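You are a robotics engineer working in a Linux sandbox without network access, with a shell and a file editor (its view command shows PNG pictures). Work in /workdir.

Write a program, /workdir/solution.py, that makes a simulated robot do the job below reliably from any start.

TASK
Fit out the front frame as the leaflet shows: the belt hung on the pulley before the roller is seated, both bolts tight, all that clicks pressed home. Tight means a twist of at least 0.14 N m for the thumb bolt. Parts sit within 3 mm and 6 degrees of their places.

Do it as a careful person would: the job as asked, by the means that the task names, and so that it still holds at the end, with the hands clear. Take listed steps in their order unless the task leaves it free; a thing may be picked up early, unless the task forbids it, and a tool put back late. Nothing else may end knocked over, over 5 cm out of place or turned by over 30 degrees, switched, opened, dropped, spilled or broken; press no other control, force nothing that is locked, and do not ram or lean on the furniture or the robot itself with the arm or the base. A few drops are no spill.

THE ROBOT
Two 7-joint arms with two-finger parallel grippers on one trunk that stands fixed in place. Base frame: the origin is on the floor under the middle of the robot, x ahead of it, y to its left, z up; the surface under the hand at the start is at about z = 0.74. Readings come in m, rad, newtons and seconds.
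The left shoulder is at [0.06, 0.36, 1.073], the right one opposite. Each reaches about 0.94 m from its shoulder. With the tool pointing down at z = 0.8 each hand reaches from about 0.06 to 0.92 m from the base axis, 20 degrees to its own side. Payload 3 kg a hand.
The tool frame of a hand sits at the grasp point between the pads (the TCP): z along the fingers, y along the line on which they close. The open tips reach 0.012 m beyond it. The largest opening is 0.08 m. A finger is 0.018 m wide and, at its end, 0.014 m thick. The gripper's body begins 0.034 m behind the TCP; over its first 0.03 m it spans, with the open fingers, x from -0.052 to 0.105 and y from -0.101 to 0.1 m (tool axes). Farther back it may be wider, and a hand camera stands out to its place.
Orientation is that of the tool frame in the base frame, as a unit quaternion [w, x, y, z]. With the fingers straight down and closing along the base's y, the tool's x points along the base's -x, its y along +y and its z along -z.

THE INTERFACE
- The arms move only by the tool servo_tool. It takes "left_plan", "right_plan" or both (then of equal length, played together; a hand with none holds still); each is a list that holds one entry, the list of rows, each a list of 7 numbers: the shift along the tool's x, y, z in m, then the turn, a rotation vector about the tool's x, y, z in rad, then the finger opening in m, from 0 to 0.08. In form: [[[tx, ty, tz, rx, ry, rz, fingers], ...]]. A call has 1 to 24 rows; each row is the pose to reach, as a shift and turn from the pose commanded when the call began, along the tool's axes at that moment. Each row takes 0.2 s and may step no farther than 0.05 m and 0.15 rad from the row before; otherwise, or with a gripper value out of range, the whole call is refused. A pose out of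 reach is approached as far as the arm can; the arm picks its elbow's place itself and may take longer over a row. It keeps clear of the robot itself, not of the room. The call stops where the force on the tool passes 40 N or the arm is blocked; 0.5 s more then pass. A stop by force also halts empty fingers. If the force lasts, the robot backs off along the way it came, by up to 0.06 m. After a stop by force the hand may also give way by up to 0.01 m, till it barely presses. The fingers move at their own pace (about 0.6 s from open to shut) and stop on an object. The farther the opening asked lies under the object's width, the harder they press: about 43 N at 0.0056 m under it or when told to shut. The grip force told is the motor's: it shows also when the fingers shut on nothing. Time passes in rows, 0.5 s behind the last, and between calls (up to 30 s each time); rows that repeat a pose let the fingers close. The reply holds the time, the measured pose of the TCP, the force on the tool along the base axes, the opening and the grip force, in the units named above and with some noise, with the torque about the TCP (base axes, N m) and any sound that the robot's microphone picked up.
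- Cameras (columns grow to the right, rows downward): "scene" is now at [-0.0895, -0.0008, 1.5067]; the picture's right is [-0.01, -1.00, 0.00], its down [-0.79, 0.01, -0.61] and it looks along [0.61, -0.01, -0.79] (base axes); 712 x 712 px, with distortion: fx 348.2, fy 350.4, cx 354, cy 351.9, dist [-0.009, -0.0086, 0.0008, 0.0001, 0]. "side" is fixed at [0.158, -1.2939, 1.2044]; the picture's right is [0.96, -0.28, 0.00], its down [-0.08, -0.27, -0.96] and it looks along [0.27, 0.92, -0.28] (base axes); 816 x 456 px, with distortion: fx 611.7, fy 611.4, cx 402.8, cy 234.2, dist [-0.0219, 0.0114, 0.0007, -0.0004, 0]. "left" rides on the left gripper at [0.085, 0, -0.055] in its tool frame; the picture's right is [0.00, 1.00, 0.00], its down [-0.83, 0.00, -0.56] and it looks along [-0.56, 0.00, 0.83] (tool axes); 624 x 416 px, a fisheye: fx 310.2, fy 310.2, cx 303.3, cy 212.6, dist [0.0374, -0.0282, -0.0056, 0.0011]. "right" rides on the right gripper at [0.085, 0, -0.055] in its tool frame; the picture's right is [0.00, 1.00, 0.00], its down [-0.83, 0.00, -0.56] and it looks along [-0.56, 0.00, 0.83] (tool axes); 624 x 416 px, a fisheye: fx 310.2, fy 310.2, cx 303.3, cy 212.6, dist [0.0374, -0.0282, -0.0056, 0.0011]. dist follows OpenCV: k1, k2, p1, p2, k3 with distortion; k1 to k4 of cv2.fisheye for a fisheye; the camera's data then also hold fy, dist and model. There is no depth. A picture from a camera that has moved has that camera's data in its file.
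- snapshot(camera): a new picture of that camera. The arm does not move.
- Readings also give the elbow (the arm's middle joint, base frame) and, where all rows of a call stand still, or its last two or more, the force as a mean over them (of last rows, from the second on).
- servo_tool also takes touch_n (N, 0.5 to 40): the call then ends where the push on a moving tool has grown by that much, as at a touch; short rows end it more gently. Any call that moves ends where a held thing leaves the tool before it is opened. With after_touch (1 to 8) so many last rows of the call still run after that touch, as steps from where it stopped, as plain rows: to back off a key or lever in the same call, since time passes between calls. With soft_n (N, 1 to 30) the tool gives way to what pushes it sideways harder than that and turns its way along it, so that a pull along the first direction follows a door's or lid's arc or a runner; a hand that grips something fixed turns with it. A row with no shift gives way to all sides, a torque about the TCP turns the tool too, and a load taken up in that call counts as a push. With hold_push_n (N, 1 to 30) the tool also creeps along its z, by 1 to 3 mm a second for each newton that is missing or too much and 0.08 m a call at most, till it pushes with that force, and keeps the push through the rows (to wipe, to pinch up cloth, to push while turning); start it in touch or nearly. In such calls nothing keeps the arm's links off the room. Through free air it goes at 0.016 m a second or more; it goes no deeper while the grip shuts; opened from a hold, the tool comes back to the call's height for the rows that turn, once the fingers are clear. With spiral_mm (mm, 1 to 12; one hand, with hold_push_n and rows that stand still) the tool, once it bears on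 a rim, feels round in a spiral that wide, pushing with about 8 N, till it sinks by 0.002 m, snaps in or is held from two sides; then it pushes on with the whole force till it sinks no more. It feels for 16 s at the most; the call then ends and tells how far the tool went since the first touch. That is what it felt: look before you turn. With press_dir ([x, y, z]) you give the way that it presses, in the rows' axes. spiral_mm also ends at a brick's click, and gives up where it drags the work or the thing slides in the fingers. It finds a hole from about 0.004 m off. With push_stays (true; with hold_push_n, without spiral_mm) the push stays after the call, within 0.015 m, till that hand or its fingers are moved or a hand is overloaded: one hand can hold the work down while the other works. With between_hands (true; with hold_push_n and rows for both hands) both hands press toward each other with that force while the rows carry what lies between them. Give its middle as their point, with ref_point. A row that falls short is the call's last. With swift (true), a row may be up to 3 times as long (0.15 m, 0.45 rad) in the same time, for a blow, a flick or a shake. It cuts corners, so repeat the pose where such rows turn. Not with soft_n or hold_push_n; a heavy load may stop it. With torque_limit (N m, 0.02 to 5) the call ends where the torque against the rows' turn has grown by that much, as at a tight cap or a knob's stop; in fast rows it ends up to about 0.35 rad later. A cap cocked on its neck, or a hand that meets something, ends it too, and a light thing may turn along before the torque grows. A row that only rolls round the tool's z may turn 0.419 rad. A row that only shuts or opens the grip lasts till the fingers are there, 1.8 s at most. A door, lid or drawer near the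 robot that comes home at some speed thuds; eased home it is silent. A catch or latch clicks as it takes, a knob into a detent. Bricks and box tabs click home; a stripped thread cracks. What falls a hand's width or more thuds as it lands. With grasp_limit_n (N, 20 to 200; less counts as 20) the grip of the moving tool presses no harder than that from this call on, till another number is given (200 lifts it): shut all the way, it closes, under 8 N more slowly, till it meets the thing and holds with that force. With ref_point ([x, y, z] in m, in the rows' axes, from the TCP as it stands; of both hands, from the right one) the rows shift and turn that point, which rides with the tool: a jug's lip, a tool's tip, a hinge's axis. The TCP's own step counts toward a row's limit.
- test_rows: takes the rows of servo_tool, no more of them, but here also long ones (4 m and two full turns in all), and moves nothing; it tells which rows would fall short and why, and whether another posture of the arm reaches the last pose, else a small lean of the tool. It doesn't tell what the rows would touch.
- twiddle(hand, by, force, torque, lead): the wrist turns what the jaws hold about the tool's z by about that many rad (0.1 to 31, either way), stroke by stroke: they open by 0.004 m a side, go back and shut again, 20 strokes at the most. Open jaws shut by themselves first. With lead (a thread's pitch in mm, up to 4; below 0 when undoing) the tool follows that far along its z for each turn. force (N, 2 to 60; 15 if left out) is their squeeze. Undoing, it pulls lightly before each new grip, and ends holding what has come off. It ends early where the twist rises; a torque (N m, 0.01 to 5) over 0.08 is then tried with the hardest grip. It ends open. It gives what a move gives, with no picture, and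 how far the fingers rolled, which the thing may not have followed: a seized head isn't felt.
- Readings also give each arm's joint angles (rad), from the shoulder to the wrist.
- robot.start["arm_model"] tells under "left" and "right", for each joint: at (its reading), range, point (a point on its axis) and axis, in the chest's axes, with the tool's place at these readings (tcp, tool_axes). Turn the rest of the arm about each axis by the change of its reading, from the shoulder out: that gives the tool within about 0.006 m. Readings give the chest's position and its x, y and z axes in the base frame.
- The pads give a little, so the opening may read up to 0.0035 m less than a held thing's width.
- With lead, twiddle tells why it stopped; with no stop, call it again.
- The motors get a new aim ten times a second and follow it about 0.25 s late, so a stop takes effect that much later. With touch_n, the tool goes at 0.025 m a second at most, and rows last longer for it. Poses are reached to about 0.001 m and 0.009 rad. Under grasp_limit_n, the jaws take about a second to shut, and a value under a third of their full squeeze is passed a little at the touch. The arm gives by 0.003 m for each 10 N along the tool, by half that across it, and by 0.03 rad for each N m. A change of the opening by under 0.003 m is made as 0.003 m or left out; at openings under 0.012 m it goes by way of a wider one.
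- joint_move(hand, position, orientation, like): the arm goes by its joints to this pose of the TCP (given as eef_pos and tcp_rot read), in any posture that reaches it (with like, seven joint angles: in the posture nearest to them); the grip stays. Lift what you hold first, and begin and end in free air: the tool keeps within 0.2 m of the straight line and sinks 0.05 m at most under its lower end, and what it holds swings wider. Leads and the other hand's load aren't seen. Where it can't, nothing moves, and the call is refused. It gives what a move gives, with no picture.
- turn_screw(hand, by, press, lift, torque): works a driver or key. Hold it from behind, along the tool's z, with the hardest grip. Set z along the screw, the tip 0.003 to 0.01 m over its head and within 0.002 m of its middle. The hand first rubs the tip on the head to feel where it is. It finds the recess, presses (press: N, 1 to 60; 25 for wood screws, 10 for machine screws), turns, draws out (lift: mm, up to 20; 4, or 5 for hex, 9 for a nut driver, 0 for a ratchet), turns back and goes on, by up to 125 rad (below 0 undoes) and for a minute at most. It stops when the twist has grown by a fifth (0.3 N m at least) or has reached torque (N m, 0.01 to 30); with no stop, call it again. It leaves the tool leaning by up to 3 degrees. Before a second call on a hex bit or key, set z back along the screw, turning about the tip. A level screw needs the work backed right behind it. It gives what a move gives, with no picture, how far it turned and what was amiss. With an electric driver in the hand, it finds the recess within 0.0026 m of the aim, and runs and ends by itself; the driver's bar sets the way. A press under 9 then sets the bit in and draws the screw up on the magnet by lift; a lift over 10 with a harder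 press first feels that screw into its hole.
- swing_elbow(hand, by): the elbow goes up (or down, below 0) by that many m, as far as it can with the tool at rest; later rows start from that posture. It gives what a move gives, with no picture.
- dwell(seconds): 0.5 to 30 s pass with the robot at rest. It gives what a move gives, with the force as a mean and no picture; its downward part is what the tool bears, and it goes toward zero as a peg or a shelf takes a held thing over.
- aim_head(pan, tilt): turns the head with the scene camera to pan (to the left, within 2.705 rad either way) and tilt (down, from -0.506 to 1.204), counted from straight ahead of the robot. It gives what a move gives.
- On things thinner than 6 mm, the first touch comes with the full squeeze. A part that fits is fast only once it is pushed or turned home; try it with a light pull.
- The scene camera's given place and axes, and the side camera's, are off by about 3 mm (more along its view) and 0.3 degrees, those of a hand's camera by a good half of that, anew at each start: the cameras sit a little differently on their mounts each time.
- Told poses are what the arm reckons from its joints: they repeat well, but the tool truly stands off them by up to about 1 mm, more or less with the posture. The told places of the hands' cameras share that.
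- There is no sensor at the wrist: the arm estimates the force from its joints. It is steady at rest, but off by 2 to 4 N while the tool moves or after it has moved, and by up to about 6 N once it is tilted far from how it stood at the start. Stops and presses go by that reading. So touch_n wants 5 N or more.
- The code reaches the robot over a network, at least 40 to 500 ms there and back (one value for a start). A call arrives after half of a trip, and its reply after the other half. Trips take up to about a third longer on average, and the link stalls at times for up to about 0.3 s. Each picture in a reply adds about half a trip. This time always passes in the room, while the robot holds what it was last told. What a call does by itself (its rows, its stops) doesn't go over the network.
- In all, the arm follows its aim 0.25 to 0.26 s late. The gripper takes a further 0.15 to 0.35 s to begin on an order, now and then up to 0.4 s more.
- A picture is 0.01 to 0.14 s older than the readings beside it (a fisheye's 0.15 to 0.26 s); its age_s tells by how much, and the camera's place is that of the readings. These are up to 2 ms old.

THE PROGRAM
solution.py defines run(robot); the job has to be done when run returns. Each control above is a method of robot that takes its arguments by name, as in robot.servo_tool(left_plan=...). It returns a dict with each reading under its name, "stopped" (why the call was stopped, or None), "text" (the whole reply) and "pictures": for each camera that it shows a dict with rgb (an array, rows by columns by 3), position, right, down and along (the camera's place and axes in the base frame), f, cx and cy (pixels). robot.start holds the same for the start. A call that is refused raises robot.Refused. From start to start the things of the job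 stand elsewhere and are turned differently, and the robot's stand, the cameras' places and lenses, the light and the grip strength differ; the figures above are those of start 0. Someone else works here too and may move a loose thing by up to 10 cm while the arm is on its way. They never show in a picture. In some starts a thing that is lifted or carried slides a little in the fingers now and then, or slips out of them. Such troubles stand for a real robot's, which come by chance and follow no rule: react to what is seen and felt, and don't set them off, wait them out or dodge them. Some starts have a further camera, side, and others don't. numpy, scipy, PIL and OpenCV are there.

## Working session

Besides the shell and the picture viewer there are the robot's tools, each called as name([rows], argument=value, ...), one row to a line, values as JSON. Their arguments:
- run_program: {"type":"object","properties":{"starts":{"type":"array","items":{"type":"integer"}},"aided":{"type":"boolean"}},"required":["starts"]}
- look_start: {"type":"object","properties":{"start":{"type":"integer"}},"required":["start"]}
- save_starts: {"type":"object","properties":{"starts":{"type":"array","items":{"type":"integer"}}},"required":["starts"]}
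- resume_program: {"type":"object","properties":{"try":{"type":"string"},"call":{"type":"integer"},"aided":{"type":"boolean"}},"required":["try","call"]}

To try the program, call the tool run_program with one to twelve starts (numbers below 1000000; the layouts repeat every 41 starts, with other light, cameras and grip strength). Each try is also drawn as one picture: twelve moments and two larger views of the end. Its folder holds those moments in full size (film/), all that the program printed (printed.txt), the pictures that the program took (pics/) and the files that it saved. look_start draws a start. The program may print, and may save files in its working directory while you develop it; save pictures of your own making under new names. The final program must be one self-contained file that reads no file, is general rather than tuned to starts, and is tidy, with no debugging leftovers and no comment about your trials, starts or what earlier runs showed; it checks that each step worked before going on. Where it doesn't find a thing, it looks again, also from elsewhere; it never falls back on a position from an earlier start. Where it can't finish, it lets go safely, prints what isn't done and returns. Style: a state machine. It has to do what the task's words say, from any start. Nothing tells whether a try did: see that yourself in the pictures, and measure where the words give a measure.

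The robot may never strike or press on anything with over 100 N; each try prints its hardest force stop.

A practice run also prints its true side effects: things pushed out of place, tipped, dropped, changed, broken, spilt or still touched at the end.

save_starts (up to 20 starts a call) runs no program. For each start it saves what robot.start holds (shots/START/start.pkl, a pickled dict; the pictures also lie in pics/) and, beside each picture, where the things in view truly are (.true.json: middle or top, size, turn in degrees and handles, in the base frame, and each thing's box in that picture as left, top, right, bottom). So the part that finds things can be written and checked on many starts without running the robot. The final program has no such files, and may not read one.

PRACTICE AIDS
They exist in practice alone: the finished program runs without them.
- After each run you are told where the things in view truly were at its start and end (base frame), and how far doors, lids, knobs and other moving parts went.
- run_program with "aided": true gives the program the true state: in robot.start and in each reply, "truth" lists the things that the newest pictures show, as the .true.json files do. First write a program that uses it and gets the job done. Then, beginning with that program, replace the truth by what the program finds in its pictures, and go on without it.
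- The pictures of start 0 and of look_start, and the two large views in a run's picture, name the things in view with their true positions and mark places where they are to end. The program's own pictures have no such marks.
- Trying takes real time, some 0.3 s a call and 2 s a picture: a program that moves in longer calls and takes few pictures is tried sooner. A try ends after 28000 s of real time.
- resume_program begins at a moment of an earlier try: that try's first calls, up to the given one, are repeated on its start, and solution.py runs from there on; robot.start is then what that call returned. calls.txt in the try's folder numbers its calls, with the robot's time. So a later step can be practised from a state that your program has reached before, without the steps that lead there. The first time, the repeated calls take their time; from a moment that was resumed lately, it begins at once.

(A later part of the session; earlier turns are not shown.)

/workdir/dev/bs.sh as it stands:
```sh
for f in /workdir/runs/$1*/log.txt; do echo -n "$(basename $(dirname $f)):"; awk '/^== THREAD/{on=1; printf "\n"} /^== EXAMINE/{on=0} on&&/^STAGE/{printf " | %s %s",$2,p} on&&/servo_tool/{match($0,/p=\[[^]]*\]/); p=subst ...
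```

```bash
cd /workdir/dev && cat src/50_plan.py; ./bs.sh 040
```

```text
# ------------------------------------------------------------------ choosing grasps

HOVER, LIFT, MOST_LEAN = 70 * MM, 25 * MM, 56 * DEG
OVER_ROLLER_END = tool_pose((0, -170 * MM, 144 * MM), 90 * DEG)
LEANS = np.array([0, -10, 10, -20, 20, -30, 28, -40, 35, -48, 42]) * DEG
REGRASP = 20    # the cost of having to set a part down and take it again
SLIDES, RISES = np.array([-25, 25, -50, 50, -75, 75]) * MM, np.outer((6, 14, 24, 36, 50, 70, 95, 130), MM * Z)
# How a hand may be off a loose part: turned about the vertical and about its own x, and shifted along its y.
SKEWS = np.r_[grid(ticks(45, 9), (0, -10, 10, -20, 20, -27, 27), 0),
              grid(ticks(45, 15), ticks(20, 10), (-28, -20, -10, 10, 20, 28))] * (DEG, DEG, MM)


@dataclass
class Access:
    """How a hand gets to a pose from above: the poses on the way back up, how far the fingers are open, and
    the shift by which they draw what they take aside before they lift it."""
    cost: float = np.inf
    way: list = None
    opening: float = 0
    draw: tuple = (0, 0, 0)


@dataclass
class Transfer:
    """How a hand takes a piece and where it leaves it. The hold is the tool's pose in the piece's axes."""
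    cost: float = np.inf
    hand: Hand = None
    piece: Piece = None
    hold: np.ndarray = None
    width: float = 0
    pick: Access = None
    goal: np.ndarray = None
    put: Access = None
    aside: bool = False
    hitches: int = 0

    @property
    def load(self):
        """Points of the piece in the tool's axes."""
        return apply(inverse(self.hold), self.piece.kind.shape.skin)


@cache
def holds(kind):
    """The ways to hold a kind of part, as cost, hold and width, the handiest first."""
    found = []
    for (rank, grip), lean, back, high in itertools.product(enumerate(kind.grips), LEANS, (0, 5 * MM), (0, 1)):
        spare = grip.band[1] - grip.band[0] - 8 - 5 * abs(np.sin(lean))
        if (back and not lean) or (high and spare < 4) or ((lean or high) and kind in (ROLLER, BOLT)):
            continue
        height = (grip.band[0] + high * spare + 9 * (np.cos(lean) + abs(np.sin(lean)))) * MM
        hold = tool_pose((-np.sign(lean) * back, 0, height), 0, lean) @ pose(-3 * MM * Z)
        found.append((2 * rank + abs(lean) / (14 * DEG) + 400 * back + 4 * high,
                      pose(grip.balance * MM * Y, (grip.turn or 0) * DEG * Z) @ hold, grip.width * MM))
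    return sorted(found, key=itemgetter(0))


def effort(hand, tool):
    """The cost of a pose for the arm alone."""
    strain = max(hand.strain(tool), hand.strain(shifted(tool, max(0.13 - tool[2, 3], 0) * Z)))
    turn = abs(hand.posture(tool)[-1] - hand.posture(hand.aim)[-1])
    failures = sum(distance_between(tool, T) < 40 * MM and angle_between(tool, T) < 16 * DEG for T in hand.failed_at)
    if strain > 1 or failures > 1 or tool[2, 2] > -np.cos(MOST_LEAN):
        return np.inf
    return 10 * max(strain - 0.8, 0) + 0.3 * turn + 4 * failures


def way_up(hand, tool, opening, bodies, target=None):
    """The access to one pose. To get a target out from under something, the hand may first draw back or slide level.
    It comes in by the same way, or else from straight above, to slide only with the target in its fingers."""
    best = Access()
    if room([tool], opening, bodies) < 1.2 * MM or (spare := arm_room(hand, tool, bodies)) < 0:
        return best
    ahead, plumb = unit(tool[:3, 0] * (1, 1, 0)), [shifted(tool, rise) for rise in RISES]
    plumb_gap = room(plumb, opening, bodies)
    along, across = np.outer(SLIDES, ahead), np.outer(SLIDES, np.cross(ahead, Z))
    options = [(first, False) for first in (0 * Z, -25 * MM * tool[:3, 2], *along)]
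    options += [(first, True) for first in (*along, *across) if plumb_gap > 2.5 * MM]
    for first, drawn in options if target else options[:1]:
        count = round(np.linalg.norm(first) / (12.5 * MM))
        cost = (count and 2 + count / 2) + 3 * drawn + max(3 - spare / (12 * MM), 0)
        if cost >= best.cost:
            continue
        leg = [2 * MM * Z + share * first for share in np.linspace(0, 1, 1 + count) if count]
        shifts = np.array([*leg, *first + RISES])
        poses = [shifted(tool, shift) for shift in shifts]
        way_in, gap = plumb if drawn else poses, room(poses, opening, bodies) if count else plumb_gap
        above = shifted(way_in[-1], HOVER * Z - RISES[-1])
        if target and gap > 1.5 * MM:
            points = apply(target.pose, target.shape.skin[::3])
            points = points[points[:, 2] > (target.foot[2] + 3 * MM if drawn else target.top - 8 * MM)]
            gap = min(gap, gaps(points + shifts[:, None], bodies, 5 * MM).min() + 2 * MM,
                      2 * room([tool, *way_in[:-4]], opening, [target]))
            cost += 4 * hidden(apply(above, hand.lens[:3, 3]), points, bodies).mean() ** 2
        cost += max(6 - gap / MM, 0)
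        if gap > 1.5 * MM and cost < best.cost:
            best = Access(cost, [tool, *way_in[:-len(RISES):2], above], opening, tuple(leg[-1] if drawn else 0 * Z))
    return best


def best_access(hand, tools, openings, bodies, target=None, limit=np.inf):
    """The cheapest access to any of some poses, with the first of the openings that there is room for."""
    best = Access()
    options = [(effort(hand, tool) + 2 * rank, tool, opening)
               for tool in tools for rank, opening in enumerate(openings)]
    for cost, tool, opening in sorted(options, key=itemgetter(0)):
        if cost >= min(best.cost, limit):
            break
        access = way_up(hand, tool, opening, bodies, target)
        access.cost += cost
        best = min(best, access, key=attrgetter("cost"))
    return best


def put_access(hand, kind, tools, openings, bodies, limit=np.inf):
    """The cheapest access for setting a part down. It begins where the part is just clear of its seat."""
    access = best_access(hand, tools, np.minimum(openings, FULL_OPENING), bodies, limit=limit)
    if access.way:
        access.way[-1] = shifted(access.way[0], (kind.rim - kind.let_go + 12) * MM * Z)
    return access


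def plan_transfer(hands, piece, goal, bodies):
    """The cheapest way to bring a piece to a goal in one go."""
    best, kind = Transfer(), piece.kind
    for (cost, hold, width), hand in itertools.product(holds(kind), hands):
        pick = best_access(hand, [piece.pose @ turn @ hold for turn in kind.turns], [width + 12 * MM, width + 6 * MM],
                           bodies, Body(kind.shape, piece.pose), best.cost - cost)
        if cost + pick.cost < best.cost:
            put = put_access(hand, kind, [goal @ turn @ hold for turn in kind.turns], [width + 7 * MM, width + 4 * MM],
                             bodies, best.cost - cost - pick.cost)
            if cost + pick.cost + put.cost < best.cost:
                end = put.way[0] @ inverse(hold)
                best = Transfer(cost + pick.cost + put.cost, hand, piece, hold, width, pick, end, put)
    return best


def belt_way(goal, hold):
    """The tool's poses from where the belt is on the pulley back to where it is clear of the roller's end."""
    tool = goal @ hold
    return [shifted(turned(tool, row[3] * DEG * Z, tool[:3, 3]), row[:3] * MM) for row in BELT_WAY[::-1] - BELT_WAY[-1]]


def plan_threading(hands, piece, roller, bodies):
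    """A way to take the belt by its wall, slanting, so that a quarter turn stands it up in front of the pulley."""
    hold = tool_pose((48.2 * MM, 0, 14.5 * MM), 90 * DEG, -45 * DEG) @ pose(-3 * MM * Z)
    tools = [piece.pose @ roll @ turn @ hold for roll in BELT.rolls for turn in BELT.turns]
    goal, best = shifted(roller @ BELT_ON_PULLEY, BELT_WAY[-1, :3] * MM), Transfer()
    put = Access(0, belt_way(goal, hold), 9 * MM)
    for hand in (hand for hand in hands if hand.strain(goal @ hold) < 1):
        from_above = [tool for tool in tools if tool[2, 2] < -0.5]
        pick = best_access(hand, from_above, [20 * MM], bodies, Body(BELT.shape, piece.pose))
        best = min(best, Transfer(pick.cost, hand, piece, hold, 3 * MM, pick, goal, put), key=attrgetter("cost"))
    return best


def plan_rehanging(hands, piece, seat, bodies):
    """A way to take the belt by its two edges where it is round the roller, and to shift it into the groove."""
    alike, best = [roll @ turn for roll in BELT.rolls for turn in BELT.turns], Transfer()
    goal = min((seat @ turn for turn in alike), key=lambda place: angle_between(place, piece.pose))
    for lean, hand, turn, yaw in itertools.product((15 * DEG, 45 * DEG, 75 * DEG), hands, alike, (0, np.pi)):
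        pads = tool_pose((42 + 9 * (np.cos(lean) + np.sin(lean))) * MM * X, 0, -lean)
        hold = turn @ pose(BELT.shape.centre, -90 * DEG * X) @ pads @ pose(-3 * MM * Z, yaw * Z)
        cost = 4 * lean + 8 * (1 + (piece.pose @ hold)[2, 2]) + 2 * (hand.side == LEFT)
        pick = best_access(hand, [piece.pose @ hold], [24 * MM, 16 * MM], bodies, limit=best.cost - cost)
        if pick.way:
            tools = [tool for tool in goal @ np.array(BELT.turns) @ hold if angle_between(tool, pick.way[0]) < 70 * DEG]
            put = best_access(hand, tools, [18 * MM], bodies)
            if cost + pick.cost + put.cost < best.cost:
                end = put.way[0] @ inverse(hold)
                best = Transfer(cost + pick.cost + put.cost, hand, piece, hold, 9 * MM, pick, end, put)
    return best


def off_edge(points):
    """How far points are inside the table's edge."""
    return (TABLE.high - TABLE.centre - np.abs(points - TABLE.centre))[..., :2].min(-1)


def free_spots(hand, near, radius, bodies):
    """Some places on the table with room for a part and for a hand around it, the more open and nearer ones first."""
    spots, things = FLOOR[::3, 8:-8:3].reshape(-1, 3), [b for b in bodies if b.shape is not TABLE]
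    low, high = (gaps(spots * (1, 1, 0) + height * MM * Z, things, 0.13) for height in (10, 70))
    merits = low + high + np.minimum(off_edge(spots), 0.12) - 0.12 * np.linalg.norm(spots - near, axis=1)
    roomy, chosen = np.min([low, high, off_edge(spots) - 30 * MM], 0) > radius + 20 * MM, []
    for spot in spots[roomy][np.argsort(-merits[roomy])]:
        fresh = all(np.linalg.norm(spot - other) > 50 * MM for other in chosen)
        if fresh and not spot[2] and effort(hand, tool_pose(spot)) < 2:
            chosen.append(spot)
    return chosen[:10]


def clears_table(tools, openings):
    """Which of these poses keep the hand off the table, with a lean that the wrist can take."""
    fingers, rest = ((tools[:, 2, :3] @ shape.corners.T).min(1) + tools[:, 2, 3] for shape in gripper(0))
    tips = fingers - np.abs(tools[:, 2, 1]) * openings / 2
    return (tips > 2 * MM) & (rest > 5 * MM) & (tools[:, 2, 2] < -np.cos(MOST_LEAN))


@cache
def rests(kind):
    """Poses over the origin to leave a part in, with their costs: on a face, or leaning so little that it falls
    onto that face. Each quarter turn off upright means another regrasp."""
    found, angles = [], np.arange(-360, 361, 3) * DEG
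    for axis in X, Y:
        poses = [resting(kind.shape, pose(turn=angle * axis)) for angle in angles]
        heights = apply_each(poses, kind.shape.painted.centre[None])[:, 0, 2]
        peaks, faces = (argrelextrema(heights, compare, order=3)[0] for compare in (np.greater_equal, np.less))
        for face in faces[np.abs(angles[faces]) < 181 * DEG]:
            quarters = round(abs(angles[face]) / (90 * DEG))
            for brink in peaks[peaks < face].max(), peaks[peaks > face].min():
                steps = abs(brink - face)
                found += [(REGRASP * quarters + 12 * k / steps, poses[face + k * np.sign(brink - face)])
                          for k in range(1 if kind.stands and not quarters else 1 + min(round(0.55 * steps), 11))]
    return sorted(found, key=itemgetter(0))


def pad_contact(points, depths):
    """Where a pad that comes down y meets some points, which lie so deep inside its outline in mm, and the cost
    of that contact: the shorter and the nearer to the pad's edge, the higher."""
    level = points[:, 1].max()
    face = (points[:, 1] > level - 0.05 * MM) & (depths > 0.5)
    if not face.any() or depths[face].max() < 1.5:
        return level, np.inf
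    length = np.linalg.norm(np.ptp(points[face], axis=0)) / MM
    return level, max(14 - length, 0) / 1.5 + 1.5 * max(5 - depths[face].max(), 0)


@cache
def pinches(kind):
    """All ways to hold a part by two opposite faces: the holds, widths, costs and least costs of leaving it."""
    skin = np.concatenate([solid.skin(max(1.5 * MM, kind.shape.radius / 25)) for solid in kind.shape.massive])
    found = []
    for facing, lean in itertools.product((0 * Z, 90 * DEG * X, 90 * DEG * Z)[:2 + kind.ways_round], range(0, 360, 5)):
        middle = pose(kind.shape.painted.centre, facing) @ tool_pose(0 * Z, 0, lean * DEG)
        points = apply(inverse(middle), skin)
        for x in ticks(15, 3):
            strip = points[np.abs(points[:, 0] / MM - x) < 11]
            for z in range(-36, 7, 3):
                depths = 9 - np.abs(strip[:, ::2] / MM - (x, z)).max(1)
                near = depths > -2
                if near.any():
                    (high, one), (low, other) = (pad_contact(side * strip[near], depths[near]) for side in SIDES)
                    hold, cost = middle @ pose((x * MM, (high - low) / 2, (z - 3) * MM)), max(one, other)
                    if cost < 12 and 10 * MM < high + low < 77 * MM:
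                        found.append((hold, high + low, cost + np.hypot(x, z) / 15))
    holds, widths, costs = map(np.array, zip(*found))
    leaving = np.min([np.where(clears_table(rest @ holds, widths), cost, np.inf) for cost, rest in rests(kind)], 0)
    order = np.argsort(costs + leaving)[:np.isfinite(leaving).sum()]
    return holds[order], widths[order], costs[order], leaving[order]


def can_be_righted(hands, kind, place, bodies):
    """Whether a hand can lean in over the top end of a part that lies on its side."""
    tool = tool_pose(apply(place, kind.shape.centre) + 10 * MM * Z, np.arctan2(place[1, 2], place[0, 2]), -42 * DEG)
    return any(best_access(hand, [tool], [FULL_OPENING / 2], bodies).cost < 5 for hand in hands)


def plan_rest(hands, transfer, body, bodies, limit=np.inf):
    """The transfer carried on to a free stand or spot on the table, where it leaves the piece as upright as it can."""
    hand, kind, hold = transfer.hand, transfer.piece.kind, transfer.hold
    spots = free_spots(hand, body.centre, body.shape.radius, bodies)
    possible = [(cost, rest) for cost, rest in rests(kind)
                if cost < limit and clears_table((rest @ hold)[None], transfer.width)]
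    for cost, rest in possible[::2]:
        if kind.stands and tilt_of(rest) < 1 * DEG:
            stands = sorted(kind.stands, key=lambda stand: distance_between(stand, body.pose))
            choices = ([stand @ turn for turn in kind.turns] for stand in stands if fits(kind, stand, bodies))
        else:
            choices = ([pose(spot, yaw * DEG * Z) @ rest for yaw in range(0, 360, 20)] for spot in spots)
        for goals in choices:
            if abs(rest[2, 2]) < 0.7:
                goals = [goal for goal in goals if can_be_righted(hands, kind, goal, bodies)]
            put = put_access(hand, kind, [goal @ hold for goal in goals], [transfer.width + 12 * MM], bodies)
            if put.way:
                end = put.way[0] @ inverse(hold)
                return replace(transfer, cost=transfer.cost + cost, goal=end, put=put, aside=True)
    return Transfer()


def seems_free(tools, openings, bodies):
    """A quick check of many poses, each with its opening: at which the hand seems to keep off the bodies."""
    free = np.ones(len(tools), bool)
    for every, (shape, gap, travel) in itertools.product((37, 5), zip(gripper(0), (1.5 * MM, 4.5 * MM), (0.5, 0))):
        if free.any():
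            points = shape.skin[::every]
            outward = travel * np.sign(points[:, 1:2]) * tools[free, None, :3, 1] * openings[free, None, None]
            free[free] = gaps(apply_each(tools[free], points) + outward, bodies, 5 * MM).min(1) > gap
    return free


def loose_grasps(kind, place, bodies):
    """Grasps of a part that there seems to be room for, the most promising first, as: cost with and without the
    leaving, tool pose, hold, width and the opening needed. They may be askew, since the fingers draw the part in."""
    holds, widths, costs, leaving = pinches(kind)
    options, alike = [], np.array([place @ turn @ roll for turn in kind.turns for roll in kind.rolls[::3]])
    rises = np.einsum("aj,hjk->hak", alike[:, 2, :3], holds[:, :3, :3])
    which, way = np.nonzero((rises[..., 2] < -0.5) & (np.abs(rises[..., 1]) < 0.6))
    pads = alike[way] @ holds[which] @ pose(3 * MM * Z)
    distinct = np.unique(np.round(pads / MM + 0.123), axis=0, return_index=True)[1]
    for yaw, tip, off in SKEWS[(SKEWS[:, 0] == 0) | (not kind.spins(place))]:
        some = distinct[::1 + len(distinct) // 1200] if yaw or tip or off else distinct
        tools, k = pads[some], which[some]
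        tools[:, :3, :3] = pose(turn=yaw * Z)[:3, :3] @ tools[:, :3, :3]
        tools = tools @ pose(off * Y, tip * X) @ pose(-3 * MM * Z)
        wide = widths[k] + np.abs([yaw, tip, off]) @ (16 * MM, 8 * MM, 2)
        cost = costs[k] + 3 * (1 + tools[:, 2, 2]) + np.abs([yaw / (7 * DEG), tip / (2 * DEG), off / (5 * MM)]).sum()
        able = clears_table(tools, wide + 6 * MM) & (wide < FULL_OPENING - 3 * MM)
        options.append([column[able] for column in (cost, tools, k, wide)])
    cost, tools, k, wide = map(np.concatenate, zip(*options))
    for batch in np.array_split(np.argsort(cost + leaving[k]), 1 + len(k) // 500):
        for i in batch[seems_free(tools[batch], np.minimum(wide[batch] + 6 * MM, FULL_OPENING), bodies)]:
            yield cost[i] + leaving[k[i]], cost[i], tools[i], holds[k[i]], widths[k[i]], wide[i]


def plan_aside(hands, piece, bodies):
    """A way to bring a piece that has fallen over or is hard to get at to where it stands free and more upright."""
    body, best, tries = Body(piece.kind.shape, piece.pose), Transfer(), Counter()
    for promise, cost, tool, hold, width, wide in loose_grasps(piece.kind, piece.pose, bodies):
        if promise > best.cost - 2 or tries.total() > 1500:
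            break
        attitude = tuple(np.round(5 * tool[:3, 1:3]).flat)
        if tries[attitude] < 3 and room([hold], width + 5 * MM, [Body(body.shape, ORIGIN)]) > 1.7 * MM:
            tries[attitude] += 1
            openings = [opening for opening in np.minimum(wide + np.array([12, 6]) * MM, FULL_OPENING)
                        if room([tool], opening, [body]) > 1 * MM]
            for hand in hands:
                pick = best_access(hand, [tool], openings, bodies, body, best.cost - promise)
                if promise + pick.cost < best.cost - 1:
                    taken = Transfer(cost + pick.cost, hand, piece, hold, width, pick)
                    transfer = plan_rest(hands, taken, body, bodies, best.cost - taken.cost)
                    best = min(best, transfer, key=attrgetter("cost"))
                    tries[attitude] += 30
    return best


def plan_belt_aside(hands, piece, bodies):
    """A way to bring the belt to a spot from which it can be threaded on."""
    spots = (spot for spot in free_spots(hands[-1], piece.pose[:3, 3], 40 * MM, bodies)
             if plan_threading(hands, replace(piece, pose=pose(spot)), CRADLE, bodies).cost < 6)
    transfers = (plan_transfer(hands, piece, pose(spot), bodies) for spot in itertools.islice(spots, 5))
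    return next((replace(transfer, aside=True) for transfer in transfers if transfer.hand), Transfer())


def plan_return(hands, roller, bodies):
    """A way to lay the roller back on its cradle. The hand leans one way to take it and the other way to leave it,
    so as to turn its flats toward level. Before it lifts, it draws the roller to where that has most room to rise."""
    def headroom(T):
        rising = apply(T, ROLLER.shape.skin) + np.outer((15, 30, 45), MM * Z)[:, None]
        moved = np.linalg.norm(apply(T - roller.pose, ROLLER.shape.corners), axis=1).max()
        return gaps(rising, bodies, 8 * MM).min() - 0.1 * moved

    (_, plumb, width), best, most = holds(ROLLER)[0], Transfer(), 24 * DEG
    roll = np.arctan2(-roller.pose[2, 0], roller.pose[2, 2])
    clear = max((shifted(turned(roller.pose, yaw * DEG * Z, roller.pose[:3, 3]), x * MM * X)
                 for x, yaw in grid(ticks(10, 2), ticks(3, 1))), key=headroom)
    for hand, lean, yaw in itertools.product(hands, ticks(most, most / 3), (0, np.pi)):
        hold = pose(turn=(lean - roll) * Y) @ plumb @ pose(turn=yaw * Z)
        left = roll - lean - np.clip(roll - lean, -most, most)
        goal = CRADLE @ pose(turn=left * Y)
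        pick = best_access(hand, [roller.pose @ hold], [width + 30 * MM, width + 16 * MM], bodies)
        put = put_access(hand, ROLLER, [goal @ hold], [width + 7 * MM], bodies)
        cost = pick.cost + put.cost + 20 * abs(left) + abs(lean)
        if cost < best.cost:
            pick.way[1:] = [shifted(clear @ hold, height * Z) for height in (3 * MM, HOVER)]
            best = Transfer(cost, hand, roller, hold, width, pick, goal, put, aside=True)
    return best


def plan_step(hands, bench, piece, seat, slack=0.0):
    """The next transfer on a piece's way to its seat: straight there if that can be done, or else to a better place
    first. What is in the way is moved: a loose part aside, the roller along its cradle and back again for the belt.
    The hand keeps well off the belt, which a touch would shift. Only where nothing else helps, it goes nearer."""
    def slack_of(shape):
        return slack * (shape is not TABLE) or -2 * MM * (shape is BELT.shape and roller.fitted)

    def plan_among(bodies):
        bodies = [Body(body.shape, body.pose, slack_of(body.shape)) for body in bodies]
        direct = plan_transfer(hands, piece, shifted(seat, piece.kind.let_go * MM * Z), bodies)
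        return direct if direct.hand else plan_aside(hands, piece, bodies)

    def slide_to(place):
        return replace(plan_transfer(hands, roller, place, bench.bodies(roller)), aside=True)

    def with_roller(place):
        return [*bench.bodies(piece, roller), Body(ROLLER.shape, place)]

    roller, away = bench.roller, shifted(CRADLE, -np.sign(piece.pose[1, 3]) * ROLLER_PLAY * Y)
    if not (roller.fitted or in_line(roller.pose, CRADLE) or in_line(roller.pose, ROLLER_SEAT)):
        return plan_return(hands, roller, bench.bodies(roller))
    if piece.kind is BELT:
        if round_roller(piece.pose, roller.pose) or roller.fitted:
            return plan_rehanging(hands, piece, seat, bench.bodies(piece))
        centred = distance_between(roller.pose, CRADLE) < 3 * MM
        best = plan_threading(hands, piece, roller.pose if centred else CRADLE, with_roller(CRADLE))
        if best.hand:
            return best if centred else slide_to(CRADLE)
        best = plan_belt_aside(hands, piece, bench.bodies(piece))
        return best if best.hand or distance_between(roller.pose, away) < 3 * MM else slide_to(away)
    best = plan_among(bench.bodies(piece))
    if best.cost < 12 or best.hand and not best.aside or piece is roller:
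        return best
    if in_line(roller.pose, CRADLE) and plan_among(with_roller(away)).cost < best.cost - 3:
        return slide_to(away)
    for other in bench.loose if not best.hand else ():
        if other is not piece and other.kind not in (BELT, ROLLER) and distance_between(other.pose, piece.pose) < 0.1:
            if plan_among(bench.bodies(piece, other)).hand:
                best = min(best, plan_aside(hands, other, bench.bodies(other)), key=attrgetter("cost"))
    return best if best.hand or slack else plan_step(hands, bench, piece, seat, 1.2 * MM)


def press_access(hand, point, bodies):
    """The cheapest access that sets the tips of the shut fingers on a point."""
    for lean in LEANS:
        tools = [tool_pose(point, yaw, lean) @ at_mm(-9 * np.sign(lean), 0, -12) for yaw in np.arange(0, 360, 15) * DEG]
        access = best_access(hand, tools, [0], bodies)
        if access.way:
            return access
    raise Hindered("no room to press it home")
040_start27:
 | threaded [-128.2,-175.3,80.2] B[-176,-163,73] y0.00 t90 | open [-128.3,-175.3,80.3] B[-177,-161,64] y3.00 t90 | back [-128.1,-181.5,85.8] B[-185,-154,63] y-2.00 t100 | back [-129,-186.9,91.4] B[-187,-158,62] y-1.00 t95 B[-187,-158,62] y-1.00 t95
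040_start38:
 | threaded [-128.1,-175.8,79.4] B[-176,-163,74] y1.00 t89 | open [-127.6,-175.8,79.5] B[-176,-164,65] y4.00 t88 | back [-127.9,-181.8,85.3] B[-175,-166,67] y0.00 t89 | back [-129.4,-186.5,91.3] B[-175,-168,69] y-4.00 t90 B[-187,-174,63] y-6.00 t88
040_start44:
 | threaded [-127.9,-175.7,79.7] B[-176,-163,73] y0.00 t90 | open [-128.4,-175.7,79.8] B[-176,-163,65] y2.00 t89 | back [-128.5,-181.5,85.2] B[-175,-166,68] y0.00 t87 | back [-129.3,-187.8,91] B[-174,-170,71] y-3.00 t87 B[-187,-163,60] y0.00 t90
040_start68:
 | threaded [-127.4,-175.6,80] B[-176,-163,73] y0.00 t90 | open [-127.4,-175.6,80] B[-176,-163,64] y3.00 t89 | back [-128.1,-181.9,85.2] B[-176,-164,66] y-1.00 t90 | back [-128.6,-186.8,91.1] B[-181,-164,61] y1.00 t90 B[-187,-164,60] y0.00 t90
```

```bash
cd /workdir/dev && cat src/40_hand.py; cat build.py
```

```text
# ------------------------------------------------------------------ arms

DOWN = pose(turn=np.pi * Y)
FULL_OPENING = 80 * MM
FAST, CARRY, SLOW, CREEP = 45 * MM, 30 * MM, 10 * MM, 2 * MM    # the longest row of a move
TOUCH, LIGHT_PUSH, FIRM_PUSH, HARD_PUSH = 8, 14, 27, 35    # N


class Hindered(Exception):
    """Something did not go as it was meant to."""


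def tool_pose(place, yaw=0.0, lean=0.0):
    """The tool pointing down, then leaning so that the fingers point ahead, then turned by yaw."""
    return pose(place, yaw * Z) @ pose(turn=-lean * Y) @ DOWN


class Hand:
    """One arm with its gripper and its camera. Poses are in the bench axes unless they are called told."""

    def __init__(self, robot, side, readings, bench):
        self.robot, self.side, self.readings = robot, side, readings
        self.name = "left" if side == LEFT else "right"
        self.told_shoulder = np.add(readings["chest position"], readings["arm_model"][self.name]["point"][0])
        self.told_aim, self.arrivals, self.opening = self.told, 1, FULL_OPENING
        self.failed_at, self.way_out, self.clicked, self.cramped = [], [], False, False
        self.easy_joints = self.joints
        self.field = View(readings["pictures"][self.name])
        self.field.blind(gripper(80)[0].solids, self.told)
        self.lens = inverse(self.told) @ self.field.told
        self.expect(bench)

    def expect(self, bench):
        """Start from a rough pose of the bench, which the hand's own pictures then refine."""
        self.base, self.camera = inverse(bench), Camera(bench, spread_of((1.5, 1.5, 3), 0.2))

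    @property
    def told(self):
        w, x, y, z = self.readings[self.name + "_tcp_rot"]
        return pose(self.readings[self.name + "_eef_pos"], Rotation.from_quat([x, y, z, w]).as_rotvec())

    @property
    def pose(self):
        return self.base @ self.told

    @property
    def aim(self):
        """The pose last commanded, from which the next rows count."""
        return self.base @ self.told_aim

    @property
    def shoulder(self):
        return apply(self.base, self.told_shoulder)

    @property
    def width(self):
        return self.readings[self.name + "_width"]

    @property
    def torque(self):
        """The torque on the tool about the vertical."""
        return self.readings[self.name + "_wrist_torque"][2]

    @property
    def joints(self):
        return list(self.readings[self.name + "_joint angles"])

    @property
    def rest(self):
        """Where the hand waits, high up on its own side."""
        return tool_pose(self.shoulder + (0.44, 0.28 * self.side, 0.07))

    def posture(self, T):
        """A pose as the arm sees it: bearing, distance and height from the shoulder, then the tool's swing
        off plumb and its yaw, both counted from that bearing."""
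        x, y, z = T[:3, 3] - self.shoulder
        bearing = np.arctan2(y, x)
        facing = pose(turn=-bearing * Z) @ T
        tilt = swing(-Z, facing[:3, 2])
        level = pose(turn=-tilt) @ facing @ DOWN
        middle = -45 * DEG * self.side
        yaw = (np.arctan2(level[1, 0], level[0, 0]) - middle + np.pi) % (2 * np.pi) - np.pi + middle
        return np.r_[bearing, np.hypot(x, y), z, tilt, yaw]

    def between(self, A, B, shares):
        """Poses on the way from A to B, curving round the shoulder and turning as the wrist allows."""
        start, end = self.posture(A), self.posture(B)
        return [pose(self.shoulder, p[0] * Z) @ pose((p[1], 0, p[2]), p[3:6]) @ pose(turn=p[6] * Z) @ DOWN
                for p in start + np.outer(shares, end - start)]

    def limbs(self, T):
        """Where the wrist's joints and the forearm may be with the tool at a pose, as the elbow swings either way."""
        flange = apply(T, -0.207 * Z)
        ahead = unit((flange - self.shoulder) * (1, 1, 0))
        left = unit(np.cross(ahead, T[:3, 2]))
        back, forearm = np.cross(left, T[:3, 2]), 0.04 * Z - 0.09 * ahead
        cos, sin = np.array([[1, 0.7, 0.7], [0, 0.7, -0.7]])[..., None]
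        wrists, hinges = flange + 0.088 * (cos * back + sin * left), cos * left - sin * back
        return np.vstack([flange, wrists, wrists + 0.085 * hinges, wrists + 0.06 * hinges + forearm,
                          wrists + 2 * forearm, apply(T, -0.26 * Z)])

    def strain(self, T):
        """How near a pose takes the arm to the ends of its stretch and of its wrist's turn: 1 at an end."""
        flange, wrist = self.limbs(T)[:2] - self.shoulder
        bearing, *_, yaw = self.posture(T)
        turn = yaw + bearing - np.arctan2(flange[1], flange[0]) + 45 * DEG * self.side
        return max(abs(np.linalg.norm(wrist) - 0.465) / 0.24, abs(turn) / (150 * DEG))

    def plan(self, poses, openings=None):
        """Rows for these poses. Their rotation vectors run on without a jump past half a turn."""
        rows, last = [], np.zeros(3)
        for step, opening in zip(inverse(self.aim) @ np.array(poses), openings or itertools.repeat(self.opening)):
            turn = rotvec(step)
            last = min(turn, turn - 2 * np.pi * unit(turn), key=lambda way: np.linalg.norm(way - last))
            rows.append(np.r_[step[:3, 3], last, opening].tolist())
        return {self.name + "_plan": [rows]}

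    def reaches(self, targets):
        """Whether the arm can pass through all these poses in turn."""
        legs, poses = list(itertools.pairwise([self.aim, *targets])), []
        lengths = np.array([np.linalg.norm(self.posture(A) - self.posture(B)) for A, B in legs])
        for (A, B), count in zip(legs, 1 + lengths // max(0.3, lengths.sum() / (24 - len(legs)))):
            poses += self.between(A, B, np.arange(1, count + 1) / count)
        try:
            return "short" not in self.robot.test_rows(**self.plan(poses))["text"]
        except self.robot.Refused:
            return False

    def rule_out(self, tool):
        """Avoid a pose from now on, like one at which the hand has failed twice."""
        self.failed_at += [tool, tool]

    def call(self, control, **arguments):
        reply = getattr(self.robot, control)(**arguments)
        self.readings.update(reply)
        sounds = [line for line in reply["text"].splitlines() if line.startswith("heard")]
        self.clicked |= any("snap" in sound or "click" in sound for sound in sounds)
        return reply

    def glide(self, A, B, pace):
        """Row poses from A to B that set off and arrive gently."""
        marks = self.between(A, B, np.linspace(0, 1, 9))
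        rows = 8 * max(max(distance_between(a, b) / pace, angle_between(a, b) / 0.135)
                       for a, b in itertools.pairwise(marks))
        steps = np.convolve(np.ones(1 + int(rows)), np.ones(3 if pace > SLOW and rows > 1 else 2))
        return self.between(A, B, np.cumsum(steps) / steps.sum())

    def forget_aim(self):
        """After the arm has moved by itself, only its reading tells what is commanded."""
        self.told_aim, self.arrivals = self.told, 0

    def follow(self, poses, openings=None, **options):
        """Play row poses until they end or the robot stops them. Returns why it stopped, if it did."""
        for first in range(0, len(poses), 22):
            rows = poses[first:first + 22]
            reply = self.call("servo_tool", **self.plan(rows + 2 * rows[-1:], openings), **options)
            start, self.told_aim = self.told_aim, inverse(self.base) @ rows[-1]
            if "on the row's line" in reply["text"]:
                way, gone = (T[:3, 3] - start[:3, 3] for T in (self.told_aim, self.told))
                self.told_aim = blend(start, self.told_aim, gone @ way / max(way @ way, 1e-9))
            elif "measured one" in reply["text"]:
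                self.forget_aim()
            elif "out of reach" in reply["text"]:
                self.forget_aim()
                self.cramped = True
                return "the arm fell short"
            if reply["stopped"]:
                self.cramped |= "blocked" in reply["stopped"]
                return reply["stopped"]
        return None

    def through(self, targets, pace):
        return [T for A, B in zip((self.aim, *targets), targets) for T in self.glide(A, B, pace)]

    def move(self, *targets, pace=FAST):
        """Go through free air. Each arrival also refines what is known of the commanded pose."""
        stopped = self.follow(self.through(targets, pace))
        miss = max(distance_between(self.aim, self.pose) / (8 * MM), angle_between(self.aim, self.pose) / (3 * DEG))
        if stopped or miss > (1 if self.arrivals else 2.5):
            self.forget_aim()
            raise Hindered(stopped or "the arm did not arrive")
        self.arrivals += 1
        self.told_aim = blend(self.told_aim, self.told, max(1 / self.arrivals, 0.2))

    def enter(self, way, pace):
        """Feel along a way from its last pose to its first. Returns whether something was met."""
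        self.way_out = way
        return self.feel(*way[::-1], pace=pace)

    def back_out(self):
        """Leave a tight place, from wherever on the way in the hand has got to."""
        way, self.way_out = self.way_out, []
        if way:
            left = distance_between(self.aim, way[-1]) - 1 * MM
            self.move(*[T for T in way[:-1] if distance_between(T, way[-1]) < left], way[-1], pace=SLOW)

    def retire(self, way):
        """Follow a way to rest, or else at least rise as high, and there go back to the arm's easy posture."""
        try:
            self.move(*way)
        except Hindered:
            self.move(shifted(self.aim, (self.rest - self.aim)[2, 3] * Z))
        told, self.cramped = inverse(self.base) @ self.rest, False
        if np.abs(np.subtract(self.joints, self.easy_joints)).max() > 0.4:
            self.call("joint_move", hand=self.name, position=told[:3, 3].tolist(), like=self.easy_joints,
                      orientation=np.roll(Rotation.from_matrix(told[:3, :3]).as_quat(), 1).tolist())
            self.forget_aim()

    def feel(self, *targets, newtons=TOUCH, pace=CREEP):
        """Go through the targets until the push has grown by so much. Returns whether it has."""
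        stopped = self.follow(self.through(targets, pace), touch_n=newtons)
        if stopped and "the force on the tool" not in stopped:
            raise Hindered(stopped)
        return bool(stopped)

    def feel_round(self, radius_mm):
        """Bear down lightly and circle until what is held sinks in. Returns whether it has."""
        reply = self.call("servo_tool", **self.plan([self.aim] * 8), hold_push_n=12, spiral_mm=radius_mm,
                          press_dir=(-self.aim[2, :3]).tolist())
        self.forget_aim()
        return bool(reply["stopped"])

    def push_down(self, newtons):
        """Push until the force has grown by so much or the arm has given way too far, and ease off."""
        if not self.feel(shifted(self.aim, -26 * MM * Z), newtons=newtons, pace=1.31 * MM):
            self.follow(self.through([shifted(self.aim, (self.pose - self.aim)[2, 3] * Z)], SLOW))

    def wind(self, end, sweep):
        """Turn what stands between the fingers by two strokes that finish at a pose, the second one gently.
        Returns the twist that it bears at last, which the arm is rid of as the fingers open."""
        if distance_between(self.aim, end) + angle_between(self.aim, end) > 1e-4:
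            self.follow(self.through([end], SLOW))
        back, forth, gently = [0.25, 0.5, 0.75, 1], [1, 0.75, 0.5, 0.25, 0], [1, 0.73, 0.46, 0.26, 0.14, 0.07, 0.03, 0]
        poses = [end @ pose(turn=-share * sweep * Z) for share in back + forth + [0] + back + gently]
        stopped = self.follow(poses, 4 * [self.opening] + 5 * [0] + 5 * [self.opening] + 10 * [0])
        loaded = self.torque
        self.set_fingers(self.opening)
        note("  twist", loaded - self.torque)  #DBG
        return 0 if stopped else loaded - self.torque

    def set_fingers(self, opening):
        """Open or close, and wait for it. Soft things give at first, which ends the wait early."""
        self.opening = np.clip(opening, 0, FULL_OPENING)
        if self.follow([self.aim] * 4):
            self.follow([self.aim] * 4)

    def grips(self, width):
        """Whether the fingers bear on something that is at least about this wide."""
        return self.width > max(width - 5.5 * MM, 0.6 * MM) and self.readings[self.name + "_finger_force"] > 1.5

    def look(self, others):
        """A picture whose place is taken from the frame's edges in it."""
        view = View(self.call("snapshot", camera=self.name)["pictures"][self.name])
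        view.blind(gripper(round(self.width / MM))[0].solids, view.told @ inverse(self.lens @ self.camera.mount))
        self.base = self.camera.register(view, others)
        return view
"""build.py final | [skip=a,b] [stop=kind] [resume=RUN:CALL,...] [extra.py]: concatenate src/*.py into solution.py"""
import glob,sys,pickle,base64
src=''.join(open(f).read() for f in sorted(glob.glob('/workdir/dev/src/*.py')))
args=sys.argv[1:]
if args==['final']: src=''.join(l for l in src.splitlines(True) if '#DBG' not in l)
else:
    src+='\n\n'; extra=''
    for a in args:
        if a.startswith('skip='): src+=f'SKIP={a[5:].split(",")}\n'
        elif a[0].isupper(): src+=a+'\n'
        elif a.startswith('stop='): src+=f'STOP={a[5:]!r}\n'
        elif a.startswith('resume='):
            out=[]
            for e in a[7:].split(','):
                run,n=e.split(':'); d=glob.glob(f'/workdir/runs/{run}*')[0]; n=int(n)
                clock=[float(l.split()[1]) for l in open(d+'/calls.txt') if l.split()[0]==str(n)][0]
                out.append((clock,n,base64.b64encode(pickle.load(open(d+'/states.pkl','rb'))[n]).decode()))
            src+=f'RESUME={out!r}\n'
        else: extra+='\n\n'+open('/workdir/dev/'+a).read()
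    src+=open('/workdir/dev/harness.py').read()+extra
compile(src,'solution.py','exec')
open('/workdir/solution.py','w').write(src); print(len(src.splitlines()),'lines')
```

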